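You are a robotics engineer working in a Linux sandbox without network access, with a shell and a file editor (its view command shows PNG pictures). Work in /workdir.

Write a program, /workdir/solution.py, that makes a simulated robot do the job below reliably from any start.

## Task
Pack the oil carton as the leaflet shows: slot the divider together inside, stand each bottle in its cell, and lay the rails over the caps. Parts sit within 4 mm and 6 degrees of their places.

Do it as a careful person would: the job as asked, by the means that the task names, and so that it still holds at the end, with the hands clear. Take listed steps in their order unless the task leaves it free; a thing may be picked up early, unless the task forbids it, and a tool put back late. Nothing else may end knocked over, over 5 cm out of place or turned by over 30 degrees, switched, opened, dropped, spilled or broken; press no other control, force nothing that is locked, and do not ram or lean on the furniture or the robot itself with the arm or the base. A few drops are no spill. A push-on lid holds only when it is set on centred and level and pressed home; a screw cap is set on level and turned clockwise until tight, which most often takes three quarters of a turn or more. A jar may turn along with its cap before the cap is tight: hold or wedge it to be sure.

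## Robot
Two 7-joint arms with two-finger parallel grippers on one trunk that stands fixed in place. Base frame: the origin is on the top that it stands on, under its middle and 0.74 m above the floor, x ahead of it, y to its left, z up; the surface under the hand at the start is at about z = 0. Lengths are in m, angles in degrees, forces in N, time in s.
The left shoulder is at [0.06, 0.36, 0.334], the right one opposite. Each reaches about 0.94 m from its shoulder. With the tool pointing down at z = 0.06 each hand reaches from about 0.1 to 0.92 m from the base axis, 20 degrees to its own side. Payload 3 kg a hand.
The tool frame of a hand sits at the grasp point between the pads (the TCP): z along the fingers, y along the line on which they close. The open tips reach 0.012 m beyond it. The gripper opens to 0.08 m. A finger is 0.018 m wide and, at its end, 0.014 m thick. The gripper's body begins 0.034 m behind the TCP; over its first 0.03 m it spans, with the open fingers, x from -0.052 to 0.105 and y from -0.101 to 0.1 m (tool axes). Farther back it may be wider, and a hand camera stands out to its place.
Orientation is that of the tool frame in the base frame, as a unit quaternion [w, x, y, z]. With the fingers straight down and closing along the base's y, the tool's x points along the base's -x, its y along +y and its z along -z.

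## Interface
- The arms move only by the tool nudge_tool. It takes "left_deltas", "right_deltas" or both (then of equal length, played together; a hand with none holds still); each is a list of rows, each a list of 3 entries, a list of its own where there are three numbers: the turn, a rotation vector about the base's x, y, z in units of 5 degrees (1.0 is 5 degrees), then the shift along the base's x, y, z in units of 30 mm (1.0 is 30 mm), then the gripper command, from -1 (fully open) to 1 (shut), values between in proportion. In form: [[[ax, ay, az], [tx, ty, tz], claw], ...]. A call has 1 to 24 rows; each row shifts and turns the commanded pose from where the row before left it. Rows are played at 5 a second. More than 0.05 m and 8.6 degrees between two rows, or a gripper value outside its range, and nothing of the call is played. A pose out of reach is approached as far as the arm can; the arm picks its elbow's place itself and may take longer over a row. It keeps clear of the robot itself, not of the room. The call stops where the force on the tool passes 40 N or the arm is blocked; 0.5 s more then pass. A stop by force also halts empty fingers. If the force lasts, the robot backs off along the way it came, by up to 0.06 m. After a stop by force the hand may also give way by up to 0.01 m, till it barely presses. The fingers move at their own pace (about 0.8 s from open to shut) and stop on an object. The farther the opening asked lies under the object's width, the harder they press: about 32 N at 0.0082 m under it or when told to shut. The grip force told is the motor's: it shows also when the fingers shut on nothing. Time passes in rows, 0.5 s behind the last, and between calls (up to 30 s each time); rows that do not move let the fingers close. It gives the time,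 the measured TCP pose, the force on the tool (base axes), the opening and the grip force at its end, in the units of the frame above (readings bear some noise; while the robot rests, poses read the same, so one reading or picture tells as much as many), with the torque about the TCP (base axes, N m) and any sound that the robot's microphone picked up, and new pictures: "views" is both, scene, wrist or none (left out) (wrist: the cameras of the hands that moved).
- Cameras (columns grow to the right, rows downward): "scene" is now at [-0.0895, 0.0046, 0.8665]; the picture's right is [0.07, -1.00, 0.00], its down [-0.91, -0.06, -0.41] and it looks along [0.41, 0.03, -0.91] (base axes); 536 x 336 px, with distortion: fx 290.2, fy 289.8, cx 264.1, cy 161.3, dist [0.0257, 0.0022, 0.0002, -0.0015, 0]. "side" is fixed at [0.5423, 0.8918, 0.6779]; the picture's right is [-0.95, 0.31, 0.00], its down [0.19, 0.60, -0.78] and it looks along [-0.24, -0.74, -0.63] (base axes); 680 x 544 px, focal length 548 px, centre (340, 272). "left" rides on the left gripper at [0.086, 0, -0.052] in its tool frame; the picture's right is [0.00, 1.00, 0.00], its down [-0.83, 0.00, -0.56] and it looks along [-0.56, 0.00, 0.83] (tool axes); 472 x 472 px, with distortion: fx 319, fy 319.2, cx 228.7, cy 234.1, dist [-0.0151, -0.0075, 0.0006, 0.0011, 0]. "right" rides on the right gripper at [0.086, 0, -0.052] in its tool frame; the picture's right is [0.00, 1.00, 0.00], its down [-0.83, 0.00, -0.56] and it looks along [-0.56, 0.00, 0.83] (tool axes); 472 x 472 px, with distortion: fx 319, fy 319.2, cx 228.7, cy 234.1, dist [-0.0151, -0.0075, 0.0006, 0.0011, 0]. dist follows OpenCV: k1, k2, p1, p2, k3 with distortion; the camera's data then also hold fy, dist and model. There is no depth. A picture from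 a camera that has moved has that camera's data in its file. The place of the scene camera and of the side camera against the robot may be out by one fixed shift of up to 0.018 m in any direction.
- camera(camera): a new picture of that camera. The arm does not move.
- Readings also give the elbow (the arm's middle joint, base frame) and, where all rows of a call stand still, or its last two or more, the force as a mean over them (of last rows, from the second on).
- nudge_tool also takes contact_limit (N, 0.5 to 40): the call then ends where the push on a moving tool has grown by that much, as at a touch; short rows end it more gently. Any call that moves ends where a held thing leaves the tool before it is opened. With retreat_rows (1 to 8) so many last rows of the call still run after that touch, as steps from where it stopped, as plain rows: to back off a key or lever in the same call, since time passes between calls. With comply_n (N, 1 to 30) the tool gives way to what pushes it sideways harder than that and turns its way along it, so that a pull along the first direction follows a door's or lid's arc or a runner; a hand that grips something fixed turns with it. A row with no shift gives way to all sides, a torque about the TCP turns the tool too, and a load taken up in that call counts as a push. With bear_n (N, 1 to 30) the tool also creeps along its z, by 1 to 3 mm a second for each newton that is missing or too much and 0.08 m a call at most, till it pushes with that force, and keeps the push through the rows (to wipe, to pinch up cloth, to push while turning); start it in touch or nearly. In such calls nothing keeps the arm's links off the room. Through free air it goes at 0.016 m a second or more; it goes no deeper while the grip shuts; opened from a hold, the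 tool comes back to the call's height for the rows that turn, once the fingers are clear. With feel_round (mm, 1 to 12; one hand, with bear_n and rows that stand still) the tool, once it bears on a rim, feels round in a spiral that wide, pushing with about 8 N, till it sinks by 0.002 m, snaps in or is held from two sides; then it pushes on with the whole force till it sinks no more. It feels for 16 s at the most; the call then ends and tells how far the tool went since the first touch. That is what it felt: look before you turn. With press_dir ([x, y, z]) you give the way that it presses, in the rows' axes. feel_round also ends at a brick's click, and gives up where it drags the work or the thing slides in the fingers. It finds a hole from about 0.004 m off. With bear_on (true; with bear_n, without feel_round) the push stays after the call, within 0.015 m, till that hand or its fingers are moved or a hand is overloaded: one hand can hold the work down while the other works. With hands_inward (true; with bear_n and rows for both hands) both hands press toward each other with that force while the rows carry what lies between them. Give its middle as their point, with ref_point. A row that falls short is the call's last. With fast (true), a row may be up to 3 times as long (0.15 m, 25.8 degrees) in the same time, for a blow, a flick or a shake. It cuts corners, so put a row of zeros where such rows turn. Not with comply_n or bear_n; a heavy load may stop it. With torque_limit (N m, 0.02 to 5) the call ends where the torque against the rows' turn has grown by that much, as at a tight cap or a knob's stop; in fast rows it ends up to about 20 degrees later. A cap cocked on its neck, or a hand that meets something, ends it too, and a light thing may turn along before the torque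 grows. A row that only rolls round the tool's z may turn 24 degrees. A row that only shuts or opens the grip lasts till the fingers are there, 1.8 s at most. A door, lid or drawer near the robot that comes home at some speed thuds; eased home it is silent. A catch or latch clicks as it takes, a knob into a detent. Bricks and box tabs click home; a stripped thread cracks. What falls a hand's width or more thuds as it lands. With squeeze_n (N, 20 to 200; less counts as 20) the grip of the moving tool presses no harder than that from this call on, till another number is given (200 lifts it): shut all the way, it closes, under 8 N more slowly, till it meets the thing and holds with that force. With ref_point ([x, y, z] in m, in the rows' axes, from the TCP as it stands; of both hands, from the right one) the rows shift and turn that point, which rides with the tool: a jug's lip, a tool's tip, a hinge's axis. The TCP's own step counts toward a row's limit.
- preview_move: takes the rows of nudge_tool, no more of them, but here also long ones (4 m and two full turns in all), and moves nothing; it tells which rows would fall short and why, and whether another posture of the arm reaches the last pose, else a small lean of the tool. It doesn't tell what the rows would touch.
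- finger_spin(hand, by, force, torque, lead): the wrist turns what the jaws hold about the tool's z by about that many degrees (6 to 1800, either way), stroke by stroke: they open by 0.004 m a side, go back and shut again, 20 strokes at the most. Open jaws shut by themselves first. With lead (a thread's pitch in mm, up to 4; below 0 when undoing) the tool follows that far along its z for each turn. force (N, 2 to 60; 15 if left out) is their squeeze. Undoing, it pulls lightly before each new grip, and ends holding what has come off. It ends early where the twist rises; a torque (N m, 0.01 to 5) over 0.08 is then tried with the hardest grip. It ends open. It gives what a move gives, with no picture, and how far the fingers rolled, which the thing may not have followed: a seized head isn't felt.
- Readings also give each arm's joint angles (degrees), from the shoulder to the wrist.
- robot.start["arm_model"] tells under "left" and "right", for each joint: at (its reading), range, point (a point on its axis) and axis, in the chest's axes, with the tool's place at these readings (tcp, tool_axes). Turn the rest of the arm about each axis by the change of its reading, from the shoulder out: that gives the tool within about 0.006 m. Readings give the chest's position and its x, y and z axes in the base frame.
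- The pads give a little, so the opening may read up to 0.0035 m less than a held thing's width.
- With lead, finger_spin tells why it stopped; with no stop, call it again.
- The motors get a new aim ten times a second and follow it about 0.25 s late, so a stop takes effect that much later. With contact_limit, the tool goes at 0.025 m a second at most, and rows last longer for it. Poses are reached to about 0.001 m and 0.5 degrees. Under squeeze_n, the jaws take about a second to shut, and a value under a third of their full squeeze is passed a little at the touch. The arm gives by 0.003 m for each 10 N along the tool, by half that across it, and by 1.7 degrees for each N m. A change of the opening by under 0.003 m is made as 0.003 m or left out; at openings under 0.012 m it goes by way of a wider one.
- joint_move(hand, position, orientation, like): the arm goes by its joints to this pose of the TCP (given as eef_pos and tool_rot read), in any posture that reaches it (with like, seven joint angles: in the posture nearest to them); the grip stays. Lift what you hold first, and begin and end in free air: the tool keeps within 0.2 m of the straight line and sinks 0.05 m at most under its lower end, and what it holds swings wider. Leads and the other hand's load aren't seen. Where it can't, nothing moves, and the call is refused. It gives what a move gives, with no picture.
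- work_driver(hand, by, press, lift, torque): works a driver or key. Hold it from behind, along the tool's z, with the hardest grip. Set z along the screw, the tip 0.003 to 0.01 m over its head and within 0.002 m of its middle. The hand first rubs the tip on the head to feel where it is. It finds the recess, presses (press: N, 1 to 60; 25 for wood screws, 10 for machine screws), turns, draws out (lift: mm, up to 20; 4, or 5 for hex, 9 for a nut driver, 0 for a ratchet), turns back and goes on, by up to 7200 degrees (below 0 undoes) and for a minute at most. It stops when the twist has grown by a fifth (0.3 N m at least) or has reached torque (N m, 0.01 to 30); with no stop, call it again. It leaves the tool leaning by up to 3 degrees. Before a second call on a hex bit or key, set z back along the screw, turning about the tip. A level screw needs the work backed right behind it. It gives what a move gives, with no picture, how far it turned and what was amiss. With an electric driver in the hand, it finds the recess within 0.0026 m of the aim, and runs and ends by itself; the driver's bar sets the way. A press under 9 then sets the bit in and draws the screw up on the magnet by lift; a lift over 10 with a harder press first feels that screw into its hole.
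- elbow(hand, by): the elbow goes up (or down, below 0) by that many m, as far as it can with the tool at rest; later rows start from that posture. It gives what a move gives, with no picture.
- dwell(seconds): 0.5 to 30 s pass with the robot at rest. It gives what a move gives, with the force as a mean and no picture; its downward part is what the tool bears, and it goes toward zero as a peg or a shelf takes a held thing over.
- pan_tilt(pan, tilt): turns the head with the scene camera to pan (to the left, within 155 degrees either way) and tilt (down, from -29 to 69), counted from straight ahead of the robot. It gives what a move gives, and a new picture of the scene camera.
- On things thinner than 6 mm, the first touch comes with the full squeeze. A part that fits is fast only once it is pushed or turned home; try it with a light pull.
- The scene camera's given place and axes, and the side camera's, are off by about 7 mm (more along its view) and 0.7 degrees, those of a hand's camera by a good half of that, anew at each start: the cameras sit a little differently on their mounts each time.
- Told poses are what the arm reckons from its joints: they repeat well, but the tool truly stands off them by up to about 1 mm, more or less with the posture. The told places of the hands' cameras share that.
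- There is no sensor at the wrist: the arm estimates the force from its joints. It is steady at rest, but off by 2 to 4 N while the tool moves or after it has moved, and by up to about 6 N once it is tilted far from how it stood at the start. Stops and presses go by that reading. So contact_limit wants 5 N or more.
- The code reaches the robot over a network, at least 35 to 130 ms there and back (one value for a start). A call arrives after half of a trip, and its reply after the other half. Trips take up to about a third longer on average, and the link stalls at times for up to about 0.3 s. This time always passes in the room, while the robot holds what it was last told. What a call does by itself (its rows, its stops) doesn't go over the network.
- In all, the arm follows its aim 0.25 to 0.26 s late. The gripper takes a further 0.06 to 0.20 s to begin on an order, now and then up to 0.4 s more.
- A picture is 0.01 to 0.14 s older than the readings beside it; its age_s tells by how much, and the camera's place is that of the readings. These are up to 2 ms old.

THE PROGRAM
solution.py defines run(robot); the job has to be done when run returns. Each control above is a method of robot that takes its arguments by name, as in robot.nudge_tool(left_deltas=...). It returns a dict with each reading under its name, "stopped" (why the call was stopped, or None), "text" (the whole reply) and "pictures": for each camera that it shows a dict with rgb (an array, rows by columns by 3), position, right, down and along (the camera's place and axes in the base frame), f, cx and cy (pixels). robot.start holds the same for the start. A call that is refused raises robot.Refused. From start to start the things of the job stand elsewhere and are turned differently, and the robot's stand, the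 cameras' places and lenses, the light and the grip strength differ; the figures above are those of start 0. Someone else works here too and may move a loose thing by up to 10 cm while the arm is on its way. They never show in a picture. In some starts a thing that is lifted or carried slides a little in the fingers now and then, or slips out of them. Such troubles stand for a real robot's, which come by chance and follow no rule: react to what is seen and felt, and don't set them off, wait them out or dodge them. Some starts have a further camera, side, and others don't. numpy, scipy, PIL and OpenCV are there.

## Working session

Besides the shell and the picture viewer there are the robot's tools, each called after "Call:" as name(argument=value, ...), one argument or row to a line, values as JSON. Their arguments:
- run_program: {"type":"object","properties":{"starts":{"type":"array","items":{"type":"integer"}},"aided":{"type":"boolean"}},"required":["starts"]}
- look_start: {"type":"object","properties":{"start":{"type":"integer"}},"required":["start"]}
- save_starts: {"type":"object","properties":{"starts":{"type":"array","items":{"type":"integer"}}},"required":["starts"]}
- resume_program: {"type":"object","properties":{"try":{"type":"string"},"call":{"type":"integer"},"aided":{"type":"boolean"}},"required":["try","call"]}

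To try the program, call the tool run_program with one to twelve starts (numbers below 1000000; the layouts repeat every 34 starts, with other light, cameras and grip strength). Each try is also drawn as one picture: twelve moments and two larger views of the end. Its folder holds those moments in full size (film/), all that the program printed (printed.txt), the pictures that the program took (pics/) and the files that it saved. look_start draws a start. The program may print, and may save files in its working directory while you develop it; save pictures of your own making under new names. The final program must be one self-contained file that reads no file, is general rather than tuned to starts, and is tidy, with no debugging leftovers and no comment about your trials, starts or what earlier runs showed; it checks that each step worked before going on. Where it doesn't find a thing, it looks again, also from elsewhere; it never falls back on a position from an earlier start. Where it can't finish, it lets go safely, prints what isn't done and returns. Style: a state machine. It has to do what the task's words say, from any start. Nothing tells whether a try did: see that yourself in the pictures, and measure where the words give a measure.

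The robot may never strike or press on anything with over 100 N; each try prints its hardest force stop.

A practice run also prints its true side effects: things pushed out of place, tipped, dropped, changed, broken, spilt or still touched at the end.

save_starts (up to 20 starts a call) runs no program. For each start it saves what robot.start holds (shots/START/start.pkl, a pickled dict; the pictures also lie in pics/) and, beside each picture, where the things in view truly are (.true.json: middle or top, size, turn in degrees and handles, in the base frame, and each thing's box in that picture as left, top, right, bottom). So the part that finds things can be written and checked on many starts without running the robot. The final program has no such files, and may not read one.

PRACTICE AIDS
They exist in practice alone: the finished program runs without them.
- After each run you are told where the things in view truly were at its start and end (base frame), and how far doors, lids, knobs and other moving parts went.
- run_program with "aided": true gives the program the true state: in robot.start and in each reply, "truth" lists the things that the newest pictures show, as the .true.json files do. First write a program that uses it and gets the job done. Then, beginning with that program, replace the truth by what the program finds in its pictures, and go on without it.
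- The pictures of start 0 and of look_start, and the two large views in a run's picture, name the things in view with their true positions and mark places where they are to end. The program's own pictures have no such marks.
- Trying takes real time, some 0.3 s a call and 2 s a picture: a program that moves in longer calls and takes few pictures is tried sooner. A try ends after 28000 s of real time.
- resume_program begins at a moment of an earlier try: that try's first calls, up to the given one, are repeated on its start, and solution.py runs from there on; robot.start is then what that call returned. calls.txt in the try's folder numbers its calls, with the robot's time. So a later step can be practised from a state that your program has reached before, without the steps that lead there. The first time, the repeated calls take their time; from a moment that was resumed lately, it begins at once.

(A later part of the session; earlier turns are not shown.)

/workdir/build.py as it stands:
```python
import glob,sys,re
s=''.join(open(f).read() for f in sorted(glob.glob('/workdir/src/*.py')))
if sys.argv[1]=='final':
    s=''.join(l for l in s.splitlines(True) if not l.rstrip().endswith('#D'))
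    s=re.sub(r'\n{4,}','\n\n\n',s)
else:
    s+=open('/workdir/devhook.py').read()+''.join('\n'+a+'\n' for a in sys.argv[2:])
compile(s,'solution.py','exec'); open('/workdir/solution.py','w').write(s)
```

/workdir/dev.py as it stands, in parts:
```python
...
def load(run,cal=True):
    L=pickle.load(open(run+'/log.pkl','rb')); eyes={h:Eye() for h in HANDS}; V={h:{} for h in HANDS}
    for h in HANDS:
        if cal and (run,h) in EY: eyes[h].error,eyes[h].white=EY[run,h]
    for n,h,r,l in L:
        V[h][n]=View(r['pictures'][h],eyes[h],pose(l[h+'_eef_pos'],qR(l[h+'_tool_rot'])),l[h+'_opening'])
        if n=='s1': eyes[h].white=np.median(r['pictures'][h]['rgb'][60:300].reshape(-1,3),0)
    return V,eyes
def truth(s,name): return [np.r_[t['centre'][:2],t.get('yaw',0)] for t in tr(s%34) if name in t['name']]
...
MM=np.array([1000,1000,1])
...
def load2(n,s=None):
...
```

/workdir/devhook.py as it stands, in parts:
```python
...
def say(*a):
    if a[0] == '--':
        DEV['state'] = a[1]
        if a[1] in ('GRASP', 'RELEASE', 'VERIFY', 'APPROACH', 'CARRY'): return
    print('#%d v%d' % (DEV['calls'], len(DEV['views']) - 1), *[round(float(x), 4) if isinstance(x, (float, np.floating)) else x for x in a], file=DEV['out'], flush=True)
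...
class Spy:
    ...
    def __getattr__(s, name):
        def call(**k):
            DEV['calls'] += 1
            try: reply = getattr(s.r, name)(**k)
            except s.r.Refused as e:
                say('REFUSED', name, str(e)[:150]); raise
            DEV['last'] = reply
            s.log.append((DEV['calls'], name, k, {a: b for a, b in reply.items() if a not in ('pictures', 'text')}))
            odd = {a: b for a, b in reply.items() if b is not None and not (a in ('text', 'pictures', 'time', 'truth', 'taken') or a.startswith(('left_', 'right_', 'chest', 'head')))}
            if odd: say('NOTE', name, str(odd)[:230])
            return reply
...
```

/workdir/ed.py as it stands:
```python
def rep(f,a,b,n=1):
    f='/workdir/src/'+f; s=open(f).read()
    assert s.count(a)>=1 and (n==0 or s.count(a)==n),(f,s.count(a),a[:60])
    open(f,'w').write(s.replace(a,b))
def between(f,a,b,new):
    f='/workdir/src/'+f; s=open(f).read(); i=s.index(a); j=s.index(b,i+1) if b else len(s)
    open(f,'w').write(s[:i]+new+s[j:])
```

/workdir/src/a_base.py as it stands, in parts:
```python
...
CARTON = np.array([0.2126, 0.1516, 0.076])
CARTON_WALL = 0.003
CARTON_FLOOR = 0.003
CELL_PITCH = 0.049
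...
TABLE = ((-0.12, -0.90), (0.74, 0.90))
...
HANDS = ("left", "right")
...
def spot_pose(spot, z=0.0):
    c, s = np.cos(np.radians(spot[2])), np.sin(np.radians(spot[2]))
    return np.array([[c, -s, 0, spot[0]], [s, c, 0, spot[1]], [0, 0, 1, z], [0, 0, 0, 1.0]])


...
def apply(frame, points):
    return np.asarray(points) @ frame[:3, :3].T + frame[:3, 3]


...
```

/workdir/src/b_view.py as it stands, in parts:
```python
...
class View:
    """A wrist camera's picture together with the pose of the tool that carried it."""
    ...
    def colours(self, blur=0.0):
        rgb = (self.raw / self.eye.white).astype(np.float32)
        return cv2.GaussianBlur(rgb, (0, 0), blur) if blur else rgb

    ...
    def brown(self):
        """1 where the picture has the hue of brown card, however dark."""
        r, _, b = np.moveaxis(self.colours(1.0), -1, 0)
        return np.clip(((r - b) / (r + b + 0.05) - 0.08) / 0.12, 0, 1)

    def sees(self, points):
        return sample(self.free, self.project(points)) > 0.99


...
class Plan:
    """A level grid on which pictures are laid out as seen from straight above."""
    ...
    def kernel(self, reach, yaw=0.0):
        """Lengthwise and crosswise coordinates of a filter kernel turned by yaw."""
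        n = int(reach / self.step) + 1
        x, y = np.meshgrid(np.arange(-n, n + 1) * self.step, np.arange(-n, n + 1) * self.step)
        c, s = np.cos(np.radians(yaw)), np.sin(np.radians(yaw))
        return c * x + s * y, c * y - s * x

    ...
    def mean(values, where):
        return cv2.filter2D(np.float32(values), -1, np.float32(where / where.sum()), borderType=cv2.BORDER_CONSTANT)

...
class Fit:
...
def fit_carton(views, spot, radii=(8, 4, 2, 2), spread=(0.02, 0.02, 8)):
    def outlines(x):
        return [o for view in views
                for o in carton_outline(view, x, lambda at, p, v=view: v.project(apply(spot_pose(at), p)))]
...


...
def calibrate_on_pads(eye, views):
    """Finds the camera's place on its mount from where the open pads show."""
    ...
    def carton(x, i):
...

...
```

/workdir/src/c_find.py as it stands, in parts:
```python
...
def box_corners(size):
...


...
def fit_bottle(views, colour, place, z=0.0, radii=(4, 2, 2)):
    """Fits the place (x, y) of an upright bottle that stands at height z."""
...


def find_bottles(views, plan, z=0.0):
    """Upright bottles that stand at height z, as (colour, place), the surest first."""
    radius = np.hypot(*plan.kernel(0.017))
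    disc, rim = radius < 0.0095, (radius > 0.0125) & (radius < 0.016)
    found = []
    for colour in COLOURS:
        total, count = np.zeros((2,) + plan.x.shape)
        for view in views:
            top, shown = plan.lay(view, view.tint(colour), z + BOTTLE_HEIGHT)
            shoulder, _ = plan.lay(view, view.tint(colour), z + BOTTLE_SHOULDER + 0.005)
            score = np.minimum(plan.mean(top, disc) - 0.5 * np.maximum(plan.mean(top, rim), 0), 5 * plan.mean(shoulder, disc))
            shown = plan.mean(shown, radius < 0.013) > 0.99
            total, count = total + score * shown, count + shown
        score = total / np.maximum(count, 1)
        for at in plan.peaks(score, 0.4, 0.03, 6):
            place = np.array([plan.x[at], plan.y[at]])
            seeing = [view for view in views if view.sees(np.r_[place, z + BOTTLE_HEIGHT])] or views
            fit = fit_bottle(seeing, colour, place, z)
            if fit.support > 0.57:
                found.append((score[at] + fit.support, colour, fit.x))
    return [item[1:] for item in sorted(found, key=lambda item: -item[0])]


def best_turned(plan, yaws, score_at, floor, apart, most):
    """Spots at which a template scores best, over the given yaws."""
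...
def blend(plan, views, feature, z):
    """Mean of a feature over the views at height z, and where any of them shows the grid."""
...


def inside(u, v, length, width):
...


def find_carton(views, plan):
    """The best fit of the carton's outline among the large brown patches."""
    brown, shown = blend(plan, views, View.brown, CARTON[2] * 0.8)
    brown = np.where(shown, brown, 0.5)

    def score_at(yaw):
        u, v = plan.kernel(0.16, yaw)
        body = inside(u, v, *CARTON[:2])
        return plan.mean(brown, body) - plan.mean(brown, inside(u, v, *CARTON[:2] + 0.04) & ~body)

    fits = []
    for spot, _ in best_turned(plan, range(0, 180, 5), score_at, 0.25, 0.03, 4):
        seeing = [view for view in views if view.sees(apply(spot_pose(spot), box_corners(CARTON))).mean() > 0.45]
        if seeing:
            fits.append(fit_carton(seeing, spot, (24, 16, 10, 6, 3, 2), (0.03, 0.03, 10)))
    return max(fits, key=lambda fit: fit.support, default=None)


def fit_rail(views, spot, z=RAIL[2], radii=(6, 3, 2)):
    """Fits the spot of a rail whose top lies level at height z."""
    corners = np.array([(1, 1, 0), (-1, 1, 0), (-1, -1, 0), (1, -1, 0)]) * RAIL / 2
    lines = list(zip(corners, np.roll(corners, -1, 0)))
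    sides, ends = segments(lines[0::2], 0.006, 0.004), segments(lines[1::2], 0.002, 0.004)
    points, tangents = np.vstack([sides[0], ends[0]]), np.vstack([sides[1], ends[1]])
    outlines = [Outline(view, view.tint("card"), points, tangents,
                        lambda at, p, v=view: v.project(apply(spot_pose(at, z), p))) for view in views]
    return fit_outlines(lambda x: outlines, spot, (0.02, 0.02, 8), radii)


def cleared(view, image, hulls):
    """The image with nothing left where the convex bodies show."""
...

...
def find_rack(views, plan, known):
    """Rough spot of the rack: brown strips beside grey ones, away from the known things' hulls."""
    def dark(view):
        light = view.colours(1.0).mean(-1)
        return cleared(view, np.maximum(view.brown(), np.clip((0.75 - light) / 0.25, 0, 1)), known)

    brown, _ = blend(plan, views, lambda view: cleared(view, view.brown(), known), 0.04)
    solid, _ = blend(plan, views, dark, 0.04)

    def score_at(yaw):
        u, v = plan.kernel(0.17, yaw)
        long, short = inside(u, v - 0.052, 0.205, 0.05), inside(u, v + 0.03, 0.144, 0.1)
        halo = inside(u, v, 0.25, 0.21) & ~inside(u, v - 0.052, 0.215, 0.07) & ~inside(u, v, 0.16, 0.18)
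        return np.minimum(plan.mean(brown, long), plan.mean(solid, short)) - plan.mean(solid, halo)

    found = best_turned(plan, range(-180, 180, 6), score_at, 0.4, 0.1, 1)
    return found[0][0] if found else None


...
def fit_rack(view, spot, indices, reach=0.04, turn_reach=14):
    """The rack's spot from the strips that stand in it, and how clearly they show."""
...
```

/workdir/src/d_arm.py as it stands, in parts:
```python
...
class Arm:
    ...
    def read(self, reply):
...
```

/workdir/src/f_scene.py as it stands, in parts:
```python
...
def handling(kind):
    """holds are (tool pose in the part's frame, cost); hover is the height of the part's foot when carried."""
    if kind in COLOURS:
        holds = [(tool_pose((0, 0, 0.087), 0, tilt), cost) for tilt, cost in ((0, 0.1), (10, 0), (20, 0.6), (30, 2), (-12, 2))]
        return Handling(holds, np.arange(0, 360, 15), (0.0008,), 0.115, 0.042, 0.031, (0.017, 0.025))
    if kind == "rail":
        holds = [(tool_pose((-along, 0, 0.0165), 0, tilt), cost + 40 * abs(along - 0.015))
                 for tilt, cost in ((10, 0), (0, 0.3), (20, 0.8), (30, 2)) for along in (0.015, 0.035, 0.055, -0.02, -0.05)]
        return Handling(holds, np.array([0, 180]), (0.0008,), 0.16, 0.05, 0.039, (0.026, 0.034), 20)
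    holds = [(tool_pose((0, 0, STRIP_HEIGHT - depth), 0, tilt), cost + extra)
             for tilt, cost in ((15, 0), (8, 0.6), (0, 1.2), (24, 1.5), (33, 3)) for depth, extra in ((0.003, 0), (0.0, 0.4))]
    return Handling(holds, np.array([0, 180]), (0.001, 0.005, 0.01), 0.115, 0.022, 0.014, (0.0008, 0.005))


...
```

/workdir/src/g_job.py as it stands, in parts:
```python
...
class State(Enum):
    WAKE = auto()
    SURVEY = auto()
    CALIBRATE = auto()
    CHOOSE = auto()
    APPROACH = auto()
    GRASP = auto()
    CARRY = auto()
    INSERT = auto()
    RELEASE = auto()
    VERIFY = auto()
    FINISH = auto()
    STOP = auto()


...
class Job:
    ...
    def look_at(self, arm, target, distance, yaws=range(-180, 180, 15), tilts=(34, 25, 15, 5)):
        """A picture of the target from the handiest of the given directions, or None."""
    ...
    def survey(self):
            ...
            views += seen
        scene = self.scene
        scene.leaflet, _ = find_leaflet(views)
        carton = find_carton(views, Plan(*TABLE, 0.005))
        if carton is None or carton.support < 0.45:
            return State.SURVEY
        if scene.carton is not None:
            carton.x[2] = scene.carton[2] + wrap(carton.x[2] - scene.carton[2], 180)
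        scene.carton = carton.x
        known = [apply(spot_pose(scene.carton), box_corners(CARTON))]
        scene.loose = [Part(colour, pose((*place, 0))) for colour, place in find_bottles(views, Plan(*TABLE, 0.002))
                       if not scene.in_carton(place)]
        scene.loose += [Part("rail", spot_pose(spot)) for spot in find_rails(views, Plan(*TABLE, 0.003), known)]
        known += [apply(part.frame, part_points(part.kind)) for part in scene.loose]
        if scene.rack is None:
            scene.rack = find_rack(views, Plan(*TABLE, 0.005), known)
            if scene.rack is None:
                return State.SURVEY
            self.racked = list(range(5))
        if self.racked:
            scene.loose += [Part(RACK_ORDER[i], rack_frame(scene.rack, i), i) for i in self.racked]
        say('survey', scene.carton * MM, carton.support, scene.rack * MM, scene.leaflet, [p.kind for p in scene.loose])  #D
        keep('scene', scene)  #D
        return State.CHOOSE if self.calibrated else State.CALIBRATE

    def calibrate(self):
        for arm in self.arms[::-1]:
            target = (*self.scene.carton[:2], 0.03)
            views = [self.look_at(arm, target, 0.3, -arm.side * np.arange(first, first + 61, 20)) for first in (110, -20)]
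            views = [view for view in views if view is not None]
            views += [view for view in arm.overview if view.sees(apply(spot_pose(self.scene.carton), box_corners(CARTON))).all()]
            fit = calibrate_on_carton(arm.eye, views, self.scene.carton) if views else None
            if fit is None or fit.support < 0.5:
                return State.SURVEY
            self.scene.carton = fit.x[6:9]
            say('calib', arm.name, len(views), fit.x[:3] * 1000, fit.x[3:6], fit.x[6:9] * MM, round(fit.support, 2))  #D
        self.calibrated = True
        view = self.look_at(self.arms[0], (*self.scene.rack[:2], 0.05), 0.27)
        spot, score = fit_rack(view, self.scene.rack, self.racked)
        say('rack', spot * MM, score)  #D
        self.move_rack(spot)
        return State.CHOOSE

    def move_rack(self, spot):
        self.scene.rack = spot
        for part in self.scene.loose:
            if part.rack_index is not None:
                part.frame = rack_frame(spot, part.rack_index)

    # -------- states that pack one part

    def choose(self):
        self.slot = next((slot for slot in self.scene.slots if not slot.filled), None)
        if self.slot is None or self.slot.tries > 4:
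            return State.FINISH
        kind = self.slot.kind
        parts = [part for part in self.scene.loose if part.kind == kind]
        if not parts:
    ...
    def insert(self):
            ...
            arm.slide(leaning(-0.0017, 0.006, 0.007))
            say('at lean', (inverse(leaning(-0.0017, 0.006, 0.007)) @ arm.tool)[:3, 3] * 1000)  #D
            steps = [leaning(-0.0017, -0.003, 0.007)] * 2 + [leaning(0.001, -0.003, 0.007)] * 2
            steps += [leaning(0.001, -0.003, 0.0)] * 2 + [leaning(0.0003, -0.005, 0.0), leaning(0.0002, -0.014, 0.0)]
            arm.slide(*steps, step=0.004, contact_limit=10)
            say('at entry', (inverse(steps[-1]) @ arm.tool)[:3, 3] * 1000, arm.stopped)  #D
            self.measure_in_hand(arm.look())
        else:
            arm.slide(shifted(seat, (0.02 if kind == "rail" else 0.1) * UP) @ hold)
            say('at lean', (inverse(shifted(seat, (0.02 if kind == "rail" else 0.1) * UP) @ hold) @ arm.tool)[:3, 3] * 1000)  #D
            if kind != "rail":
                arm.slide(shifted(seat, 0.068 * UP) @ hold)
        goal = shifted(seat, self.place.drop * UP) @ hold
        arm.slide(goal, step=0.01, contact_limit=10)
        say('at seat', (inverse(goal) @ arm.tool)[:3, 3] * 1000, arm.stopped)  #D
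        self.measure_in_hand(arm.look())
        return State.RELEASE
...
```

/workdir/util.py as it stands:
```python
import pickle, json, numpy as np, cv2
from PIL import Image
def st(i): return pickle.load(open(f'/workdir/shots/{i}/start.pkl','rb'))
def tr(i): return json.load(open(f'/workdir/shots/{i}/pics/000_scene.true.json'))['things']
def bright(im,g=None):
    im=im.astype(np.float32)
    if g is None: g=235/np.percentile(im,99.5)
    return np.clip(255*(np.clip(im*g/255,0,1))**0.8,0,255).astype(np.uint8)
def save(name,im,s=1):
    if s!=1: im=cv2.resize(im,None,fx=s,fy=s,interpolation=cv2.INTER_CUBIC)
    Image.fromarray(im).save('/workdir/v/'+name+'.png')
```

View /workdir/v/a.png

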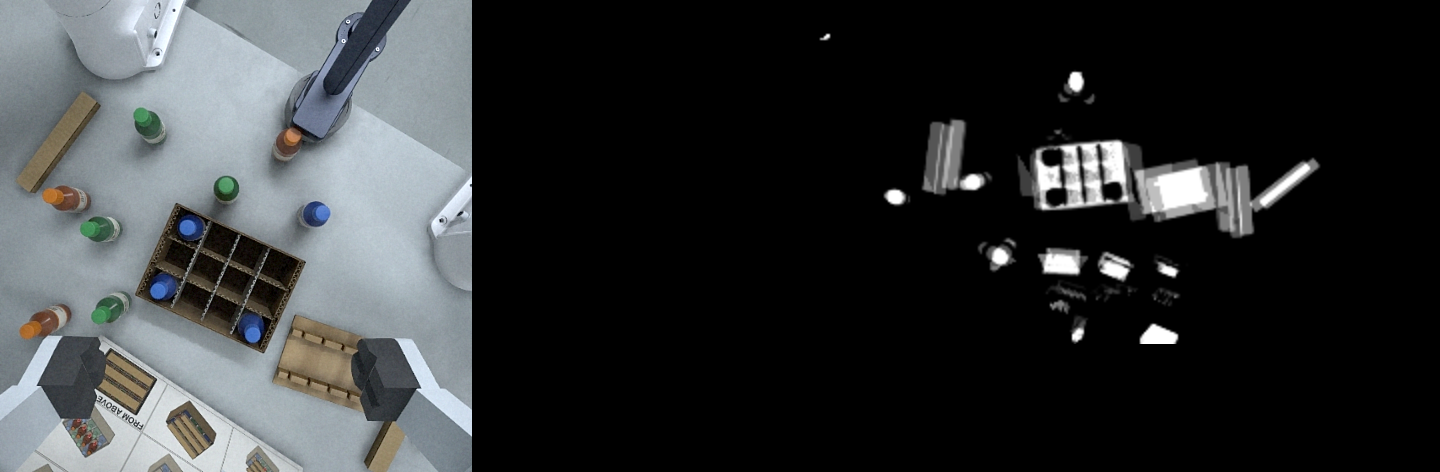

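```bash
cd /workdir && cat > p.py <<'EOF'
from ed import *
rep('a_base.py','CARTON_FLOOR = 0.003','CARTON_FLOOR = 0.006')
rep('b_view.py','''    def sees(self, points):''','''    def solid(self):
        """1 where the picture shows brown card or something much darker than the table."""
        return np.maximum(self.brown(), np.clip((0.75 - self.colours(1.0).mean(-1)) / 0.25, 0, 1))

    def sees(self, points):''')
between('c_find.py','def find_carton(','def fit_rail(','''def find_carton(views, plan):
    """The best fit of the carton's outline among the large brown or dark patches."""
    spots = []
    for feature in (View.brown, View.solid):
        patches, shown = blend(plan, views, feature, CARTON[2] * 0.8)
        patches = np.where(shown, patches, 0.5)

        def score_at(yaw):
            u, v = plan.kernel(0.16, yaw)
            body = inside(u, v, *CARTON[:2])
            return plan.mean(patches, body) - plan.mean(patches, inside(u, v, *CARTON[:2] + 0.04) & ~body)

        spots += [spot for spot, _ in best_turned(plan, range(0, 180, 5), score_at, 0.25, 0.03, 4)]
    fits = []
    for spot in spots:
        seeing = [view for view in views if view.sees(apply(spot_pose(spot), box_corners(CARTON))).mean() > 0.45]
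        if seeing:
            fits.append(fit_carton(seeing, spot, (24, 16, 10, 6, 3, 2), (0.03, 0.03, 10)))
    return max(fits, key=lambda fit: fit.support, default=None)


''')
between('c_find.py','    def dark(view):','    def score_at(yaw):\n        u, v = plan.kernel(0.17','''    brown, _ = blend(plan, views, lambda view: cleared(view, view.brown(), known), 0.04)
    solid, _ = blend(plan, views, lambda view: cleared(view, view.solid(), known), 0.04)

''')
rep('c_find.py','''            fit = fit_bottle(seeing, colour, place, z)
            if fit.support > 0.57:
                found.append((score[at] + fit.support, colour, fit.x))''','''            fits = [fit for view in seeing if (fit := fit_bottle([view], colour, place, z)).support > 0.6]
            if len(fits) >= len(seeing) / 2:
                found.append((score[at] + len(fits) / len(seeing), colour, np.mean([fit.x for fit in fits], axis=0)))''')
rep('g_job.py','''    CALIBRATE = auto()
''','''    CALIBRATE = auto()
    LOCATE = auto()
''')
rep('g_job.py','''        scene.carton = carton.x
        known =''','''        scene.carton = carton.x
        self.overview = views
        return State.LOCATE if self.calibrated else State.CALIBRATE

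    def locate(self):
        scene, views = self.scene, self.overview
        known =''')
rep('g_job.py','''            self.racked = list(range(5))
''','''            self.racked = list(range(5))
            view = self.look_at(self.arms[0], (*self.scene.rack[:2], 0.05), 0.27)
            scene.rack, score = fit_rack(view, scene.rack, self.racked)
            say('rack', scene.rack * MM, score)  #D
''')
rep('g_job.py','''scene.carton * MM, carton.support, scene.rack * MM, scene.leaflet, [p.kind for p in scene.loose])''','''scene.carton * MM, scene.rack * MM, scene.leaflet, ''.join(sorted(p.kind[0] for p in scene.loose)))''')
rep('g_job.py','''        return State.CHOOSE if self.calibrated else State.CALIBRATE

    def calibrate''','''        return State.CHOOSE

    def calibrate''')
between('g_job.py','''        view = self.look_at(self.arms[0], (*self.scene.rack[:2], 0.05), 0.27)
        spot, score''','    # -------- states that pack','''        return State.LOCATE

''')
rep('f_scene.py','(0.0008,), 0.115,','(0.0008,), 0.118,')
rep('f_scene.py','(0.001, 0.005, 0.01), 0.115','(0.001, 0.005, 0.01), 0.118')
rep('g_job.py','''(0.02 if kind == "rail" else 0.1)''','''(0.02 if kind == "rail" else 0.1)''',0)
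s=open('devhook.py').read()
s=s.replace("or a.startswith(('left_', 'right_', 'chest', 'head')))}","or 'joints allow' in a or a.startswith(('left_', 'right_', 'chest', 'head')))}")
open('devhook.py','w').write(s)
EOF
python p.py && cat > t.py <<'EOF'
from dev import *
V,D=load2(8)
for r in (range(6),range(63,69)):
    vs=[V[i] for i in r]
    f=find_carton(vs,Plan(*TABLE,0.005)); print(f.x*MM,f.support, ''.join(sorted(c[0] for c,p in find_bottles(vs,Plan(*TABLE,0.002)))))
for s in S:
    V,e=load('/workdir/runs/005_start%d'%s); vs=[V[h]['s%d'%i] for h in HANDS for i in range(3)]
    f=find_carton(vs,Plan(*TABLE,0.005)); print(s,(f.x-truth(s,'carton')[0])*MM,round(f.support,2), ''.join(sorted(c[0] for c,p in find_bottles(vs,Plan(*TABLE,0.002)))))
EOF
python t.py; python build.py dev
```

```text
[314.7    0.29  95.68] 0.7858546168958742 bbbbggggoooo
[313.73   1.83  95.98] 0.7560521415270018 bbbbggggoooo
35 [ -6.92  -3.95 180.27] 0.51 bbbbggggoooo
37 [ 2.12  0.1  -0.59] 0.53 bbbbggggoooo
38 [  0.72  -3.77 180.75] 0.37 bbbbggggoooo
40 [-3.33 -6.02  0.34] 0.34 bbbbggggoooo
43 [ -3.48   0.53 180.1 ] 0.56 bbbbggggoooo
45 [  -2.82   -0.74 -179.72] 0.64 bbbbggggoooo
46 [ -4.7   -0.9  180.17] 0.68 bbbbggggoooo
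58 [  3.59   2.68 179.99] 0.5 bbbbggggoooo
62 [ -0.58  -0.79 180.86] 0.4 bbbbggggoooo
63 [ 15.82 210.94 106.04] 0.32 bbbggggooo
66 [ 5.37 -0.99  0.09] 0.47 bbbbggggoooo
67 [ -3.29  -0.56 179.82] 0.48 bbbbggggoooo
```

```bash
cd /workdir && cat > p.py <<'EOF'
from ed import *
rep('c_find.py','''            fits.append(fit_carton(seeing, spot, (24, 16, 10, 6, 3, 2), (0.03, 0.03, 10)))
''','''            fit = fit_carton(seeing, spot, (24, 16, 10, 6, 3), (0.03, 0.03, 10))
            fit.support = np.mean([fit_carton([view], fit.x).support for view in seeing])
            fits.append(fit)
''')
EOF
python p.py && cat > t.py <<'EOF'
from dev import *
print(list(EY)[:2])
for s in S:
    V,e=load('/workdir/runs/005_start%d'%s,False); vs=[V[h]['s%d'%i] for h in HANDS for i in range(3)]
    for h in HANDS: calibrate_on_pads(e[h],[V[h]['s%d'%i] for i in range(3)])
    f=find_carton(vs,Plan(*TABLE,0.005)); print(s,(f.x-truth(s,'carton')[0])*MM,round(f.support,2), ''.join(sorted(c[0] for c,p in find_bottles(vs,Plan(*TABLE,0.002)))))
EOF
python t.py; python build.py dev
```

```text
[('runs/005_start35', 'left'), ('runs/005_start35', 'right')]
35 [ -2.62  -0.08 180.29] 0.86 bbbbggggoooo
37 [-1.69 -1.16 -0.45] 0.79 bbbbggggoooo
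38 [ -1.16   2.35 180.12] 0.82 bbbbggggoooo
40 [-1.66 -0.96  0.32] 0.88 bbbbggggoooo
43 [ -1.18  -2.17 179.93] 0.94 bbbbggggoooo
45 [  -0.29   -1.04 -179.89] 0.94 bbbbggggoooo
46 [ -0.16  -0.73 180.04] 0.75 bbbbggggoooo
58 [  0.03  -0.01 180.4 ] 0.87 bbbbggggoooo
62 [  1.2   -2.47 180.3 ] 0.87 bbbbggggoooo
63 [  1.75  -3.27 179.97] 0.78 bbbbggggoooo
66 [1.96 0.45 0.33] 0.87 bbbbggggoooo
67 [  0.31  -0.53 179.9 ] 0.99 bbbbggggoooo
```

Call:
run_program(
  starts=[0,3,4,5,7,9,10,12],
  aided=true,
)

```text
start 0: the program ran to its end; ended at 408 s after 346 calls; force stops 0; side effects: none; picture: runs/009_start0/film.png
truly, at the start (base frame, m): oil carton middle [0.316, 0.0, 0.038], turned -84.0 degrees; short strip middle [0.37, 0.179, 0.039], turned -168.0 degrees; short strip middle [0.363, 0.213, 0.039], turned -168.0 degrees; short strip middle [0.356, 0.247, 0.039], turned -168.0 degrees; long strip middle [0.348, 0.282, 0.039], turned -168.0 degrees; long strip middle [0.341, 0.316, 0.039], turned -168.0 degrees; blue oil bottle middle [0.157, 0.08, 0.048], turned 99.0 degrees; green oil bottle middle [0.348, -0.199, 0.048], turned -86.0 degrees; green oil bottle middle [0.448, -0.122, 0.048], turned -63.0 degrees; blue oil bottle middle [0.471, -0.4, 0.048], turned -91.0 degrees; orange oil bottle middle [0.083, -0.012, 0.048], turned 93.0 degrees; orange oil bottle middle [0.372, -0.464, 0.048], turned 173.0 degrees; orange oil bottle middle [0.334, -0.271, 0.048], turned -41.0 degrees; orange oil bottle middle [0.522, -0.202, 0.048], turned -155.0 degrees; blue oil bottle middle [0.466, -0.02, 0.048], turned 20.0 degrees; green oil bottle middle [0.168, -0.215, 0.048], turned 112.0 degrees
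truly, at the end (base frame, m): oil carton middle [0.314, 0.001, 0.038], turned -84.0 degrees; short strip middle [0.319, -0.048, 0.037], turned -174.0 degrees; short strip middle [0.314, 0.001, 0.037], turned -174.0 degrees; short strip middle [0.309, 0.049, 0.037], turned -174.0 degrees; long strip middle [0.338, 0.003, 0.037], turned 96.0 degrees; long strip middle [0.29, -0.002, 0.037], turned 96.0 degrees; blue oil bottle middle [0.258, 0.068, 0.054], turned 75.0 degrees; green oil bottle middle [0.268, -0.028, 0.054], turned -65.0 degrees; green oil bottle middle [0.365, -0.019, 0.054], turned -57.0 degrees; blue oil bottle middle [0.355, 0.078, 0.054], turned 95.0 degrees; orange oil bottle middle [0.083, -0.012, 0.048], turned 93.0 degrees; orange oil bottle middle [0.316, -0.024, 0.054], turned -121.0 degrees; orange oil bottle middle [0.312, 0.025, 0.054], turned -35.0 degrees; orange oil bottle middle [0.322, -0.073, 0.054], turned -104.0 degrees; blue oil bottle middle [0.371, -0.066, 0.054], turned 11.0 degrees; green oil bottle middle [0.262, 0.02, 0.054], turned 103.0 degrees
Not packed: orange, rail, rail, rail

start 3: the program ran to its end; ended at 405 s after 331 calls; force stops 0; side effects: none; picture: runs/009_start3/film.png
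truly, at the start (base frame, m): oil carton middle [0.37, 0.066, 0.038], turned 2.0 degrees; short strip middle [0.374, 0.185, 0.039], turned -176.0 degrees; short strip middle [0.371, 0.22, 0.039], turned -176.0 degrees; short strip middle [0.369, 0.255, 0.039], turned -176.0 degrees; long strip middle [0.366, 0.29, 0.039], turned -176.0 degrees; long strip middle [0.363, 0.325, 0.039], turned -176.0 degrees; blue oil bottle middle [0.301, -0.234, 0.048], turned 91.0 degrees; green oil bottle middle [0.539, -0.337, 0.048], turned 127.0 degrees; green oil bottle middle [0.065, -0.162, 0.048], turned 48.0 degrees; blue oil bottle middle [0.255, -0.087, 0.048], turned 28.0 degrees; orange oil bottle middle [0.203, -0.4, 0.048], turned 132.0 degrees; orange oil bottle middle [0.081, -0.061, 0.048], turned -81.0 degrees; orange oil bottle middle [0.393, -0.263, 0.048], turned 154.0 degrees; orange oil bottle middle [0.154, -0.229, 0.048], turned -47.0 degrees; blue oil bottle middle [0.477, -0.089, 0.048], turned -125.0 degrees; green oil bottle middle [0.175, -0.065, 0.048], turned -141.0 degrees
truly, at the end (base frame, m): oil carton middle [0.369, 0.067, 0.038], turned 1.0 degrees; short strip middle [0.418, 0.069, 0.037], turned 92.0 degrees; short strip middle [0.319, 0.066, 0.037], turned 91.0 degrees; short strip middle [0.369, 0.067, 0.037], turned 92.0 degrees; long strip middle [0.369, 0.043, 0.037], turned -178.0 degrees; long strip middle [0.368, 0.092, 0.037], turned -178.0 degrees; blue oil bottle middle [0.441, 0.118, 0.054], turned 93.0 degrees; green oil bottle middle [0.342, 0.116, 0.054], turned 143.0 degrees; green oil bottle middle [0.393, 0.117, 0.054], turned -71.0 degrees; blue oil bottle middle [0.293, 0.114, 0.054], turned 44.0 degrees; orange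 oil bottle middle [0.203, -0.4, 0.048], turned 132.0 degrees; orange oil bottle middle [0.344, 0.067, 0.054], turned -20.0 degrees; orange oil bottle middle [0.295, 0.065, 0.054], turned 170.0 degrees; orange oil bottle middle [0.154, -0.229, 0.048], turned -47.0 degrees; blue oil bottle middle [0.443, 0.02, 0.054], turned -138.0 degrees; green oil bottle middle [0.344, 0.017, 0.054], turned -139.0 degrees
Not packed: orange, orange, rail, rail, rail

start 4: the program ran to its end; ended at 232 s after 185 calls; force stops 0; side effects: none; picture: runs/009_start4/film.png
truly, at the start (base frame, m): oil carton middle [0.305, 0.015, 0.038], turned -92.0 degrees; short strip middle [0.369, 0.177, 0.039], turned -177.0 degrees; short strip middle [0.368, 0.212, 0.039], turned -177.0 degrees; short strip middle [0.366, 0.247, 0.039], turned -177.0 degrees; long strip middle [0.364, 0.282, 0.039], turned -177.0 degrees; long strip middle [0.363, 0.317, 0.039], turned -177.0 degrees; blue oil bottle middle [0.185, -0.346, 0.048], turned -6.0 degrees; green oil bottle middle [0.176, 0.104, 0.048], turned 80.0 degrees; green oil bottle middle [0.439, -0.11, 0.048], turned -173.0 degrees; blue oil bottle middle [0.406, -0.178, 0.048], turned -22.0 degrees; orange oil bottle middle [0.349, -0.311, 0.048], turned -153.0 degrees; orange oil bottle middle [0.171, -0.193, 0.048], turned -19.0 degrees; orange oil bottle middle [0.086, -0.198, 0.048], turned -57.0 degrees; orange oil bottle middle [0.502, -0.247, 0.048], turned 105.0 degrees; blue oil bottle middle [0.243, -0.245, 0.048], turned -132.0 degrees; green oil bottle middle [0.5, -0.362, 0.048], turned 171.0 degrees
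truly, at the end (base frame, m): oil carton middle [0.303, 0.016, 0.038], turned -92.0 degrees; short strip middle [0.302, -0.033, 0.037], turned 178.0 degrees; short strip middle [0.305, 0.065, 0.037], turned 178.0 degrees; short strip middle [0.302, 0.016, 0.037], turned 178.0 degrees; long strip middle [0.327, 0.016, 0.037], turned 88.0 degrees; long strip middle [0.278, 0.017, 0.037], turned 88.0 degrees; blue oil bottle middle [0.185, -0.346, 0.048], turned -6.0 degrees; green oil bottle middle [0.176, 0.104, 0.048], turned 80.0 degrees; green oil bottle middle [0.439, -0.11, 0.048], turned -173.0 degrees; blue oil bottle middle [0.252, -0.056, 0.054], turned 22.0 degrees; orange oil bottle middle [0.349, -0.311, 0.048], turned -153.0 degrees; orange oil bottle middle [0.171, -0.193, 0.048], turned -19.0 degrees; orange oil bottle middle [0.086, -0.198, 0.048], turned -57.0 degrees; orange oil bottle middle [0.502, -0.247, 0.048], turned 105.0 degrees; blue oil bottle middle [0.355, 0.088, 0.054], turned -134.0 degrees; green oil bottle middle [0.5, -0.362, 0.048], turned 171.0 degrees
Not packed: blue, green, green, green, green, orange, orange, orange, orange, rail, rail, rail

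start 5: the program ran to its end; ended at 439 s after 348 calls; force stops 0; side effects: none; picture: runs/009_start5/film.png
truly, at the start (base frame, m): oil carton middle [0.302, 0.016, 0.038], turned -93.0 degrees; short strip middle [0.355, 0.177, 0.039], turned 178.0 degrees; short strip middle [0.356, 0.212, 0.039], turned 178.0 degrees; short strip middle [0.357, 0.247, 0.039], turned 178.0 degrees; long strip middle [0.358, 0.282, 0.039], turned 178.0 degrees; long strip middle [0.359, 0.317, 0.039], turned 178.0 degrees; blue oil bottle middle [0.42, -0.157, 0.048], turned -2.0 degrees; green oil bottle middle [0.334, -0.189, 0.048], turned -151.0 degrees; green oil bottle middle [0.498, -0.258, 0.048], turned 18.0 degrees; blue oil bottle middle [0.074, -0.087, 0.048], turned 150.0 degrees; orange oil bottle middle [0.176, -0.041, 0.048], turned -29.0 degrees; orange oil bottle middle [0.135, -0.223, 0.048], turned 32.0 degrees; orange oil bottle middle [0.277, -0.321, 0.048], turned 166.0 degrees; orange oil bottle middle [0.415, -0.282, 0.048], turned -156.0 degrees; blue oil bottle middle [0.624, -0.209, 0.048], turned -16.0 degrees; green oil bottle middle [0.248, -0.22, 0.048], turned -159.0 degrees
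truly, at the end (base frame, m): oil carton middle [0.301, 0.018, 0.038], turned -93.0 degrees; short strip middle [0.304, 0.067, 0.037], turned 177.0 degrees; short strip middle [0.301, 0.018, 0.037], turned 177.0 degrees; short strip middle [0.298, -0.031, 0.037], turned 177.0 degrees; long strip middle [0.325, 0.017, 0.037], turned 87.0 degrees; long strip middle [0.276, 0.019, 0.037], turned 87.0 degrees; blue oil bottle middle [0.248, -0.052, 0.054], turned 40.0 degrees; green oil bottle middle [0.351, 0.041, 0.054], turned -154.0 degrees; green oil bottle middle [0.348, -0.009, 0.054], turned 31.0 degrees; blue oil bottle middle [0.353, 0.089, 0.054], turned 132.0 degrees; orange oil bottle middle [0.299, -0.007, 0.054], turned -46.0 degrees; orange oil bottle middle [0.135, -0.223, 0.048], turned 32.0 degrees; orange oil bottle middle [0.302, 0.043, 0.054], turned 118.0 degrees; orange oil bottle middle [0.297, -0.056, 0.054], turned -84.0 degrees; blue oil bottle middle [0.255, 0.094, 0.054], turned 12.0 degrees; green oil bottle middle [0.253, 0.045, 0.054], turned -177.0 degrees
Not packed: orange, rail, rail, rail

start 7: the program ran to its end; ended at 330 s after 269 calls; force stops 0; side effects: none; picture: runs/009_start7/film.png
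truly, at the start (base frame, m): oil carton middle [0.341, 0.01, 0.038], turned 2.0 degrees; short strip middle [0.31, 0.182, 0.039], turned 158.0 degrees; short strip middle [0.323, 0.215, 0.039], turned 158.0 degrees; short strip middle [0.336, 0.247, 0.039], turned 158.0 degrees; long strip middle [0.35, 0.279, 0.039], turned 158.0 degrees; long strip middle [0.363, 0.312, 0.039], turned 158.0 degrees; blue oil bottle middle [0.113, -0.122, 0.048], turned -10.0 degrees; green oil bottle middle [0.204, -0.141, 0.048], turned 101.0 degrees; green oil bottle middle [0.364, -0.213, 0.048], turned -136.0 degrees; blue oil bottle middle [0.178, 0.014, 0.048], turned -16.0 degrees; orange oil bottle middle [0.185, -0.264, 0.048], turned -49.0 degrees; orange oil bottle middle [0.291, -0.276, 0.048], turned -109.0 degrees; orange oil bottle middle [0.508, -0.413, 0.048], turned 75.0 degrees; orange oil bottle middle [0.326, -0.124, 0.048], turned 178.0 degrees; blue oil bottle middle [0.391, -0.14, 0.048], turned -146.0 degrees; green oil bottle middle [0.21, -0.342, 0.048], turned 169.0 degrees
truly, at the end (base frame, m): oil carton middle [0.34, 0.012, 0.038], turned 2.0 degrees; short strip middle [0.34, 0.013, 0.037], turned 92.0 degrees; short strip middle [0.291, 0.011, 0.037], turned 90.0 degrees; short strip middle [0.389, 0.013, 0.037], turned 91.0 degrees; long strip middle [0.34, 0.037, 0.037], turned -178.0 degrees; long strip middle [0.34, -0.012, 0.037], turned -178.0 degrees; blue oil bottle middle [0.413, 0.063, 0.054], turned -8.0 degrees; green oil bottle middle [0.367, -0.037, 0.054], turned 103.0 degrees; green oil bottle middle [0.314, 0.061, 0.054], turned 151.0 degrees; blue oil bottle middle [0.269, 0.059, 0.054], turned 1.0 degrees; orange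 oil bottle middle [0.185, -0.264, 0.048], turned -49.0 degrees; orange oil bottle middle [0.291, -0.276, 0.048], turned -109.0 degrees; orange oil bottle middle [0.508, -0.413, 0.048], turned 75.0 degrees; orange oil bottle middle [0.326, -0.124, 0.048], turned 178.0 degrees; blue oil bottle middle [0.267, -0.038, 0.054], turned -114.0 degrees; green oil bottle middle [0.21, -0.342, 0.048], turned 169.0 degrees
Not packed: green, orange, orange, orange, orange, rail, rail, rail

start 9: the program ran to its end; ended at 256 s after 197 calls; force stops 0; side effects: none; picture: runs/009_start9/film.png
truly, at the start (base frame, m): oil carton middle [0.314, 0.02, 0.038], turned -90.0 degrees; short strip middle [0.329, 0.169, 0.039], turned -173.0 degrees; short strip middle [0.325, 0.204, 0.039], turned -173.0 degrees; short strip middle [0.32, 0.239, 0.039], turned -173.0 degrees; long strip middle [0.316, 0.274, 0.039], turned -173.0 degrees; long strip middle [0.312, 0.308, 0.039], turned -173.0 degrees; blue oil bottle middle [0.1, -0.178, 0.048], turned -41.0 degrees; green oil bottle middle [0.101, -0.042, 0.048], turned 74.0 degrees; green oil bottle middle [0.265, -0.168, 0.048], turned -175.0 degrees; blue oil bottle middle [0.432, -0.215, 0.048], turned 1.0 degrees; orange oil bottle middle [0.218, -0.329, 0.048], turned -105.0 degrees; orange oil bottle middle [0.311, -0.458, 0.048], turned -177.0 degrees; orange oil bottle middle [0.484, -0.136, 0.048], turned -98.0 degrees; orange oil bottle middle [0.414, -0.405, 0.048], turned 112.0 degrees; blue oil bottle middle [0.509, -0.21, 0.048], turned 45.0 degrees; green oil bottle middle [0.207, -0.233, 0.048], turned -17.0 degrees
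truly, at the end (base frame, m): oil carton middle [0.311, 0.019, 0.038], turned -90.0 degrees; short strip middle [0.311, 0.019, 0.037], turned -179.0 degrees; short strip middle [0.312, -0.031, 0.037], turned -179.0 degrees; short strip middle [0.311, 0.068, 0.037], turned -180.0 degrees; long strip middle [0.336, 0.019, 0.037], turned -90.0 degrees; long strip middle [0.287, 0.019, 0.037], turned -90.0 degrees; blue oil bottle middle [0.1, -0.178, 0.048], turned -41.0 degrees; green oil bottle middle [0.101, -0.042, 0.048], turned 74.0 degrees; green oil bottle middle [0.265, -0.168, 0.048], turned -175.0 degrees; blue oil bottle middle [0.262, -0.055, 0.054], turned 0.0 degrees; orange oil bottle middle [0.218, -0.329, 0.048], turned -105.0 degrees; orange oil bottle middle [0.311, -0.458, 0.048], turned -177.0 degrees; orange oil bottle middle [0.484, -0.136, 0.048], turned -98.0 degrees; orange oil bottle middle [0.414, -0.405, 0.048], turned 112.0 degrees; blue oil bottle middle [0.36, -0.054, 0.054], turned 61.0 degrees; green oil bottle middle [0.207, -0.233, 0.048], turned -17.0 degrees
Not packed: blue, green, green, green, green, orange, orange, orange, orange, rail, rail, rail

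start 10: the program ran to its end; ended at 430 s after 354 calls; force stops 0; side effects: none; picture: runs/009_start10/film.png
truly, at the start (base frame, m): oil carton middle [0.305, 0.028, 0.038], turned -90.0 degrees; short strip middle [0.38, 0.188, 0.039], turned -174.0 degrees; short strip middle [0.376, 0.223, 0.039], turned -174.0 degrees; short strip middle [0.373, 0.258, 0.039], turned -174.0 degrees; long strip middle [0.37, 0.292, 0.039], turned -174.0 degrees; long strip middle [0.366, 0.327, 0.039], turned -174.0 degrees; blue oil bottle middle [0.171, -0.133, 0.048], turned 15.0 degrees; green oil bottle middle [0.303, -0.144, 0.048], turned -23.0 degrees; green oil bottle middle [0.478, 0.062, 0.048], turned -12.0 degrees; blue oil bottle middle [0.176, -0.052, 0.048], turned -107.0 degrees; orange oil bottle middle [0.282, -0.29, 0.048], turned -72.0 degrees; orange oil bottle middle [0.16, -0.215, 0.048], turned 120.0 degrees; orange oil bottle middle [0.505, -0.239, 0.048], turned -169.0 degrees; orange oil bottle middle [0.388, -0.158, 0.048], turned 59.0 degrees; blue oil bottle middle [0.602, -0.302, 0.048], turned 160.0 degrees; green oil bottle middle [0.441, -0.03, 0.048], turned 177.0 degrees
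truly, at the end (base frame, m): oil carton middle [0.304, 0.029, 0.038], turned -89.0 degrees; short strip middle [0.304, -0.019, 0.037], turned -179.0 degrees; short strip middle [0.303, 0.078, 0.037], turned -180.0 degrees; short strip middle [0.304, 0.029, 0.037], turned -180.0 degrees; long strip middle [0.328, 0.03, 0.037], turned 90.0 degrees; long strip middle [0.279, 0.029, 0.037], turned 91.0 degrees; blue oil bottle middle [0.253, 0.102, 0.054], turned 46.0 degrees; green oil bottle middle [0.352, 0.054, 0.054], turned 23.0 degrees; green oil bottle middle [0.353, 0.006, 0.054], turned -12.0 degrees; blue oil bottle middle [0.352, 0.102, 0.054], turned -151.0 degrees; orange oil bottle middle [0.282, -0.29, 0.048], turned -72.0 degrees; orange oil bottle middle [0.303, 0.053, 0.054], turned 106.0 degrees; orange oil bottle middle [0.306, -0.045, 0.054], turned -108.0 degrees; orange oil bottle middle [0.304, 0.004, 0.054], turned 60.0 degrees; blue oil bottle middle [0.256, -0.045, 0.054], turned 175.0 degrees; green oil bottle middle [0.255, 0.004, 0.054], turned -167.0 degrees
Not packed: orange, rail, rail, rail

start 12: the program ran to its end; ended at 499 s after 422 calls; force stops 0; side effects: none; picture: runs/009_start12/film.png
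truly, at the start (base frame, m): oil carton middle [0.264, 0.17, 0.038], turned -90.0 degrees; short strip middle [0.318, 0.329, 0.039], turned 161.0 degrees; short strip middle [0.329, 0.363, 0.039], turned 161.0 degrees; short strip middle [0.341, 0.396, 0.039], turned 161.0 degrees; long strip middle [0.352, 0.429, 0.039], turned 161.0 degrees; long strip middle [0.364, 0.462, 0.039], turned 161.0 degrees; blue oil bottle middle [0.285, 0.017, 0.048], turned -145.0 degrees; green oil bottle middle [0.124, 0.133, 0.048], turned -94.0 degrees; green oil bottle middle [0.399, 0.081, 0.048], turned 60.0 degrees; blue oil bottle middle [0.428, 0.23, 0.048], turned -149.0 degrees; orange oil bottle middle [0.074, -0.082, 0.048], turned -110.0 degrees; orange oil bottle middle [0.285, -0.064, 0.048], turned -163.0 degrees; orange oil bottle middle [0.178, -0.031, 0.048], turned 71.0 degrees; orange oil bottle middle [0.529, -0.123, 0.048], turned -31.0 degrees; blue oil bottle middle [0.512, -0.205, 0.048], turned 138.0 degrees; green oil bottle middle [0.243, -0.133, 0.048], turned 112.0 degrees
truly, at the end (base frame, m): oil carton middle [0.259, 0.171, 0.038], turned -90.0 degrees; short strip middle [0.26, 0.171, 0.037], turned -180.0 degrees; short strip middle [0.259, 0.122, 0.037], turned -179.0 degrees; short strip middle [0.259, 0.22, 0.037], turned 180.0 degrees; long strip middle [0.235, 0.171, 0.037], turned 90.0 degrees; long strip middle [0.284, 0.171, 0.037], turned 90.0 degrees; blue oil bottle middle [0.209, 0.244, 0.054], turned -130.0 degrees; green oil bottle middle [0.21, 0.195, 0.054], turned -80.0 degrees; green oil bottle middle [0.311, 0.146, 0.054], turned 75.0 degrees; blue oil bottle middle [0.309, 0.098, 0.054], turned -148.0 degrees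; orange oil bottle middle [0.259, 0.245, 0.054], turned -110.0 degrees; orange oil bottle middle [0.259, 0.096, 0.054], turned -118.0 degrees; orange oil bottle middle [0.259, 0.146, 0.054], turned 41.0 degrees; orange oil bottle middle [0.258, 0.194, 0.054], turned -15.0 degrees; blue oil bottle middle [0.209, 0.095, 0.054], turned 153.0 degrees; green oil bottle middle [0.309, 0.194, 0.054], turned 82.0 degrees
The carton is packed.
```

```bash
cd /workdir && for s in 0 3 4 5 7 9 10; do echo == $s; tail -7 runs/009_start$s/out.txt | cut -c1-220; done; echo == 12; tail -42 runs/009_start12/out.txt | cut -c1-150; grep -h NOTE runs/009*/out.txt | cut -d' ' -f3- | sed 's/row [0-9]*//' | cut -c1-170 | sort | uniq -c
```

```text
== 0
#343 v110 carton [0.24 0.26 0.05] [0.08 0.09 0.07] 0.99 1.0
#343 v110 verify [-0.47  0.33] 0.96
#343 v110 -- CHOOSE
#343 v110 NO PLAN orange
#343 v110 -- FINISH
#344 v110 route 2 [ 38.6   4.8  14.6 130.7  10.5  62.4  26.2] [-39.25 -39.01 -10.9  141.14  -7.01  77.45 -26.21]
#346 v110 END cpu 25 time [408.4]
== 3
#324 v102 at seat [-0.02  0.99  0.09] None
#329 v104 carton [0.19 0.08 0.08] [0.12 0.1  0.09] 1.0 0.96
#329 v104 verify [-0.13  0.1 ] 0.94
#329 v104 -- CHOOSE
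#329 v104 NO PLAN orange
#329 v104 -- FINISH
#331 v104 END cpu 24 time [404.7]
== 4
#179 v60 at seat [-0.05  0.32  0.41] None
#184 v62 carton [ 0.24 -0.41  0.18] [0.18 0.37 0.18] 0.59 0.99
#184 v62 verify [-0.05 -0.13] 0.98
#184 v62 -- CHOOSE
#184 v62 NO PLAN blue
#184 v62 -- FINISH
#185 v62 END cpu 19 time [231.8]
== 5
#342 v108 at seat [-0.48  0.3   0.14] None
#347 v110 carton [ 0.1  -0.12  0.02] [0.08 0.1  0.06] 1.0 0.92
#347 v110 verify [0.53 0.28] 1.0
#347 v110 -- CHOOSE
#347 v110 NO PLAN orange
#347 v110 -- FINISH
#348 v110 END cpu 26 time [438.7]
== 7
#267 v86 carton [ 0.02 -0.03  0.03] [0.1  0.14 0.1 ] 0.98 0.61
#267 v86 verify [ 1.09 -0.76] 0.96
#267 v86 -- CHOOSE
#267 v86 NO PLAN green
#267 v86 -- FINISH
#267 v86 route 2 [ 42.8   6.1  11.2 129.6  -8.8  52.7 -28.4] [-39.49 -38.94 -10.66 141.11  -6.84  77.43 -26.36]
#269 v86 END cpu 23 time [329.9]
== 9
#195 v62 REFUSED joint_move it found no way there; nothing moved
#195 v62 -- CHOOSE
#195 v62 plan blue left 11.3 hold 0 [ 100.02 -176.63] [ 67.   9.  19. 128.  -4.  43. -31.]
#196 v62 REFUSED joint_move it found no way there; nothing moved
#196 v62 -- CHOOSE
#196 v62 -- FINISH
#197 v62 END cpu 20 time [255.9]
== 10
#351 v110 REFUSED joint_move it found no way there; nothing moved
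#351 v110 -- CHOOSE
#351 v110 plan orange left 10.7 hold 1 [ 281.22 -290.94] [  63.   29.   11.  100.  -17.   45. -127.]
#352 v110 REFUSED joint_move it found no way there; nothing moved
#352 v110 -- CHOOSE
#352 v110 -- FINISH
#354 v110 END cpu 27 time [430.0]
== 12
#367 v116 carton [-0.14 -0.51 -0.02] [0.09 0.42 0.1 ] 0.99 0.73
#367 v116 verify [0.36 0.24] 1.0
#367 v116 -- CHOOSE
#367 v116 plan rail left 6.3 hold 14 [336.32 545.95] [-20.  -5.  -6. 148. -12.  56. -20.]
#369 v117 relocate [ 0.16 -0.09] 1.0
#371 v118 relocate [ 1.21 -0.12] 1.0
#373 v118 at grasp [ 0.42 -0.2  -0.16]
#374 v118 grip 0.0298 None
#377 v119 -- INSERT
#378 v120 carton [ 0.17 -0.43 -0.01] [0.07 0.39 0.07] 0.99 0.59
#379 v120 at lean [-0.    0.43 -0.08]
#380 v120 at seat [ 0.48 -0.07 -0.22] None
#385 v122 carton [-0.14  0.02 -0.05] [0.08 0.16 0.08] 0.94 0.69
#385 v122 verify [1.12 0.5  0.52] 1.0
#385 v122 -- CHOOSE
#385 v122 plan rail left 6.5 hold 10 [252.17 630.15] [-42. -14. -10. 158. -15.  55. -19.]
#387 v123 relocate [ 0.23 -0.36] 1.0
#389 v124 relocate [ 0.04 -0.16] 1.0
#391 v124 at grasp [ 0.75 -0.28 -0.36]
#392 v124 grip 0.0294 None
#395 v125 -- INSERT
#396 v126 carton [-0.08  0.26  0.03] [0.12 0.15 0.11] 0.93 0.42
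#397 v126 at lean [-0.16  0.03  0.47]
#398 v126 NOTE nudge_tool {'stopped': "stopped in row 2 (left hand): the force on the tool changed by as much as was asked; the commanded pose now lie
#398 v126 at seat [ 3.65  0.73 -7.09] stopped in row 2 (left hand): the force on the tool changed by as much as was asked; the commanded pose now lies
#403 v128 carton [ 0.1  -0.14  0.01] [0.1  0.11 0.08] 0.88 0.9
#403 v128 verify [0.55 2.16 0.07] 0.59
#403 v128 -- CHOOSE
#403 v128 plan rail left 12.4 hold 19 [ 181.69 -259.56] [56. 39. 16. 85. 15. 74. 50.]
#405 v129 relocate [-0.29  0.55] 1.0
#407 v130 relocate [0.7  0.09] 1.0
#409 v130 at grasp [ 0.14  0.12 -0.27]
#410 v130 grip 0.0299 None
#413 v131 -- INSERT
#414 v132 carton [ 0.    0.53 -0.35] [20.    0.43  0.71] 0.14 0.49
#415 v132 at lean [ 0.04  0.36 -0.3 ]
#416 v132 at seat [0.73 0.35 0.1 ] None
#421 v134 carton [-0.01 -0.19  0.34] [0.1  0.17 0.09] 0.46 0.92
#421 v134 verify [ 1.41  0.5  -0.07] 1.0
#421 v134 -- CHOOSE
#421 v134 -- FINISH
#422 v134 END cpu 28 time [499.2]
      2 NOTE nudge_tool {'stopped': "stopped in  (left hand): the force on the tool changed by as much as was asked; the commanded pose now lies on the row's line, as far along a
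```

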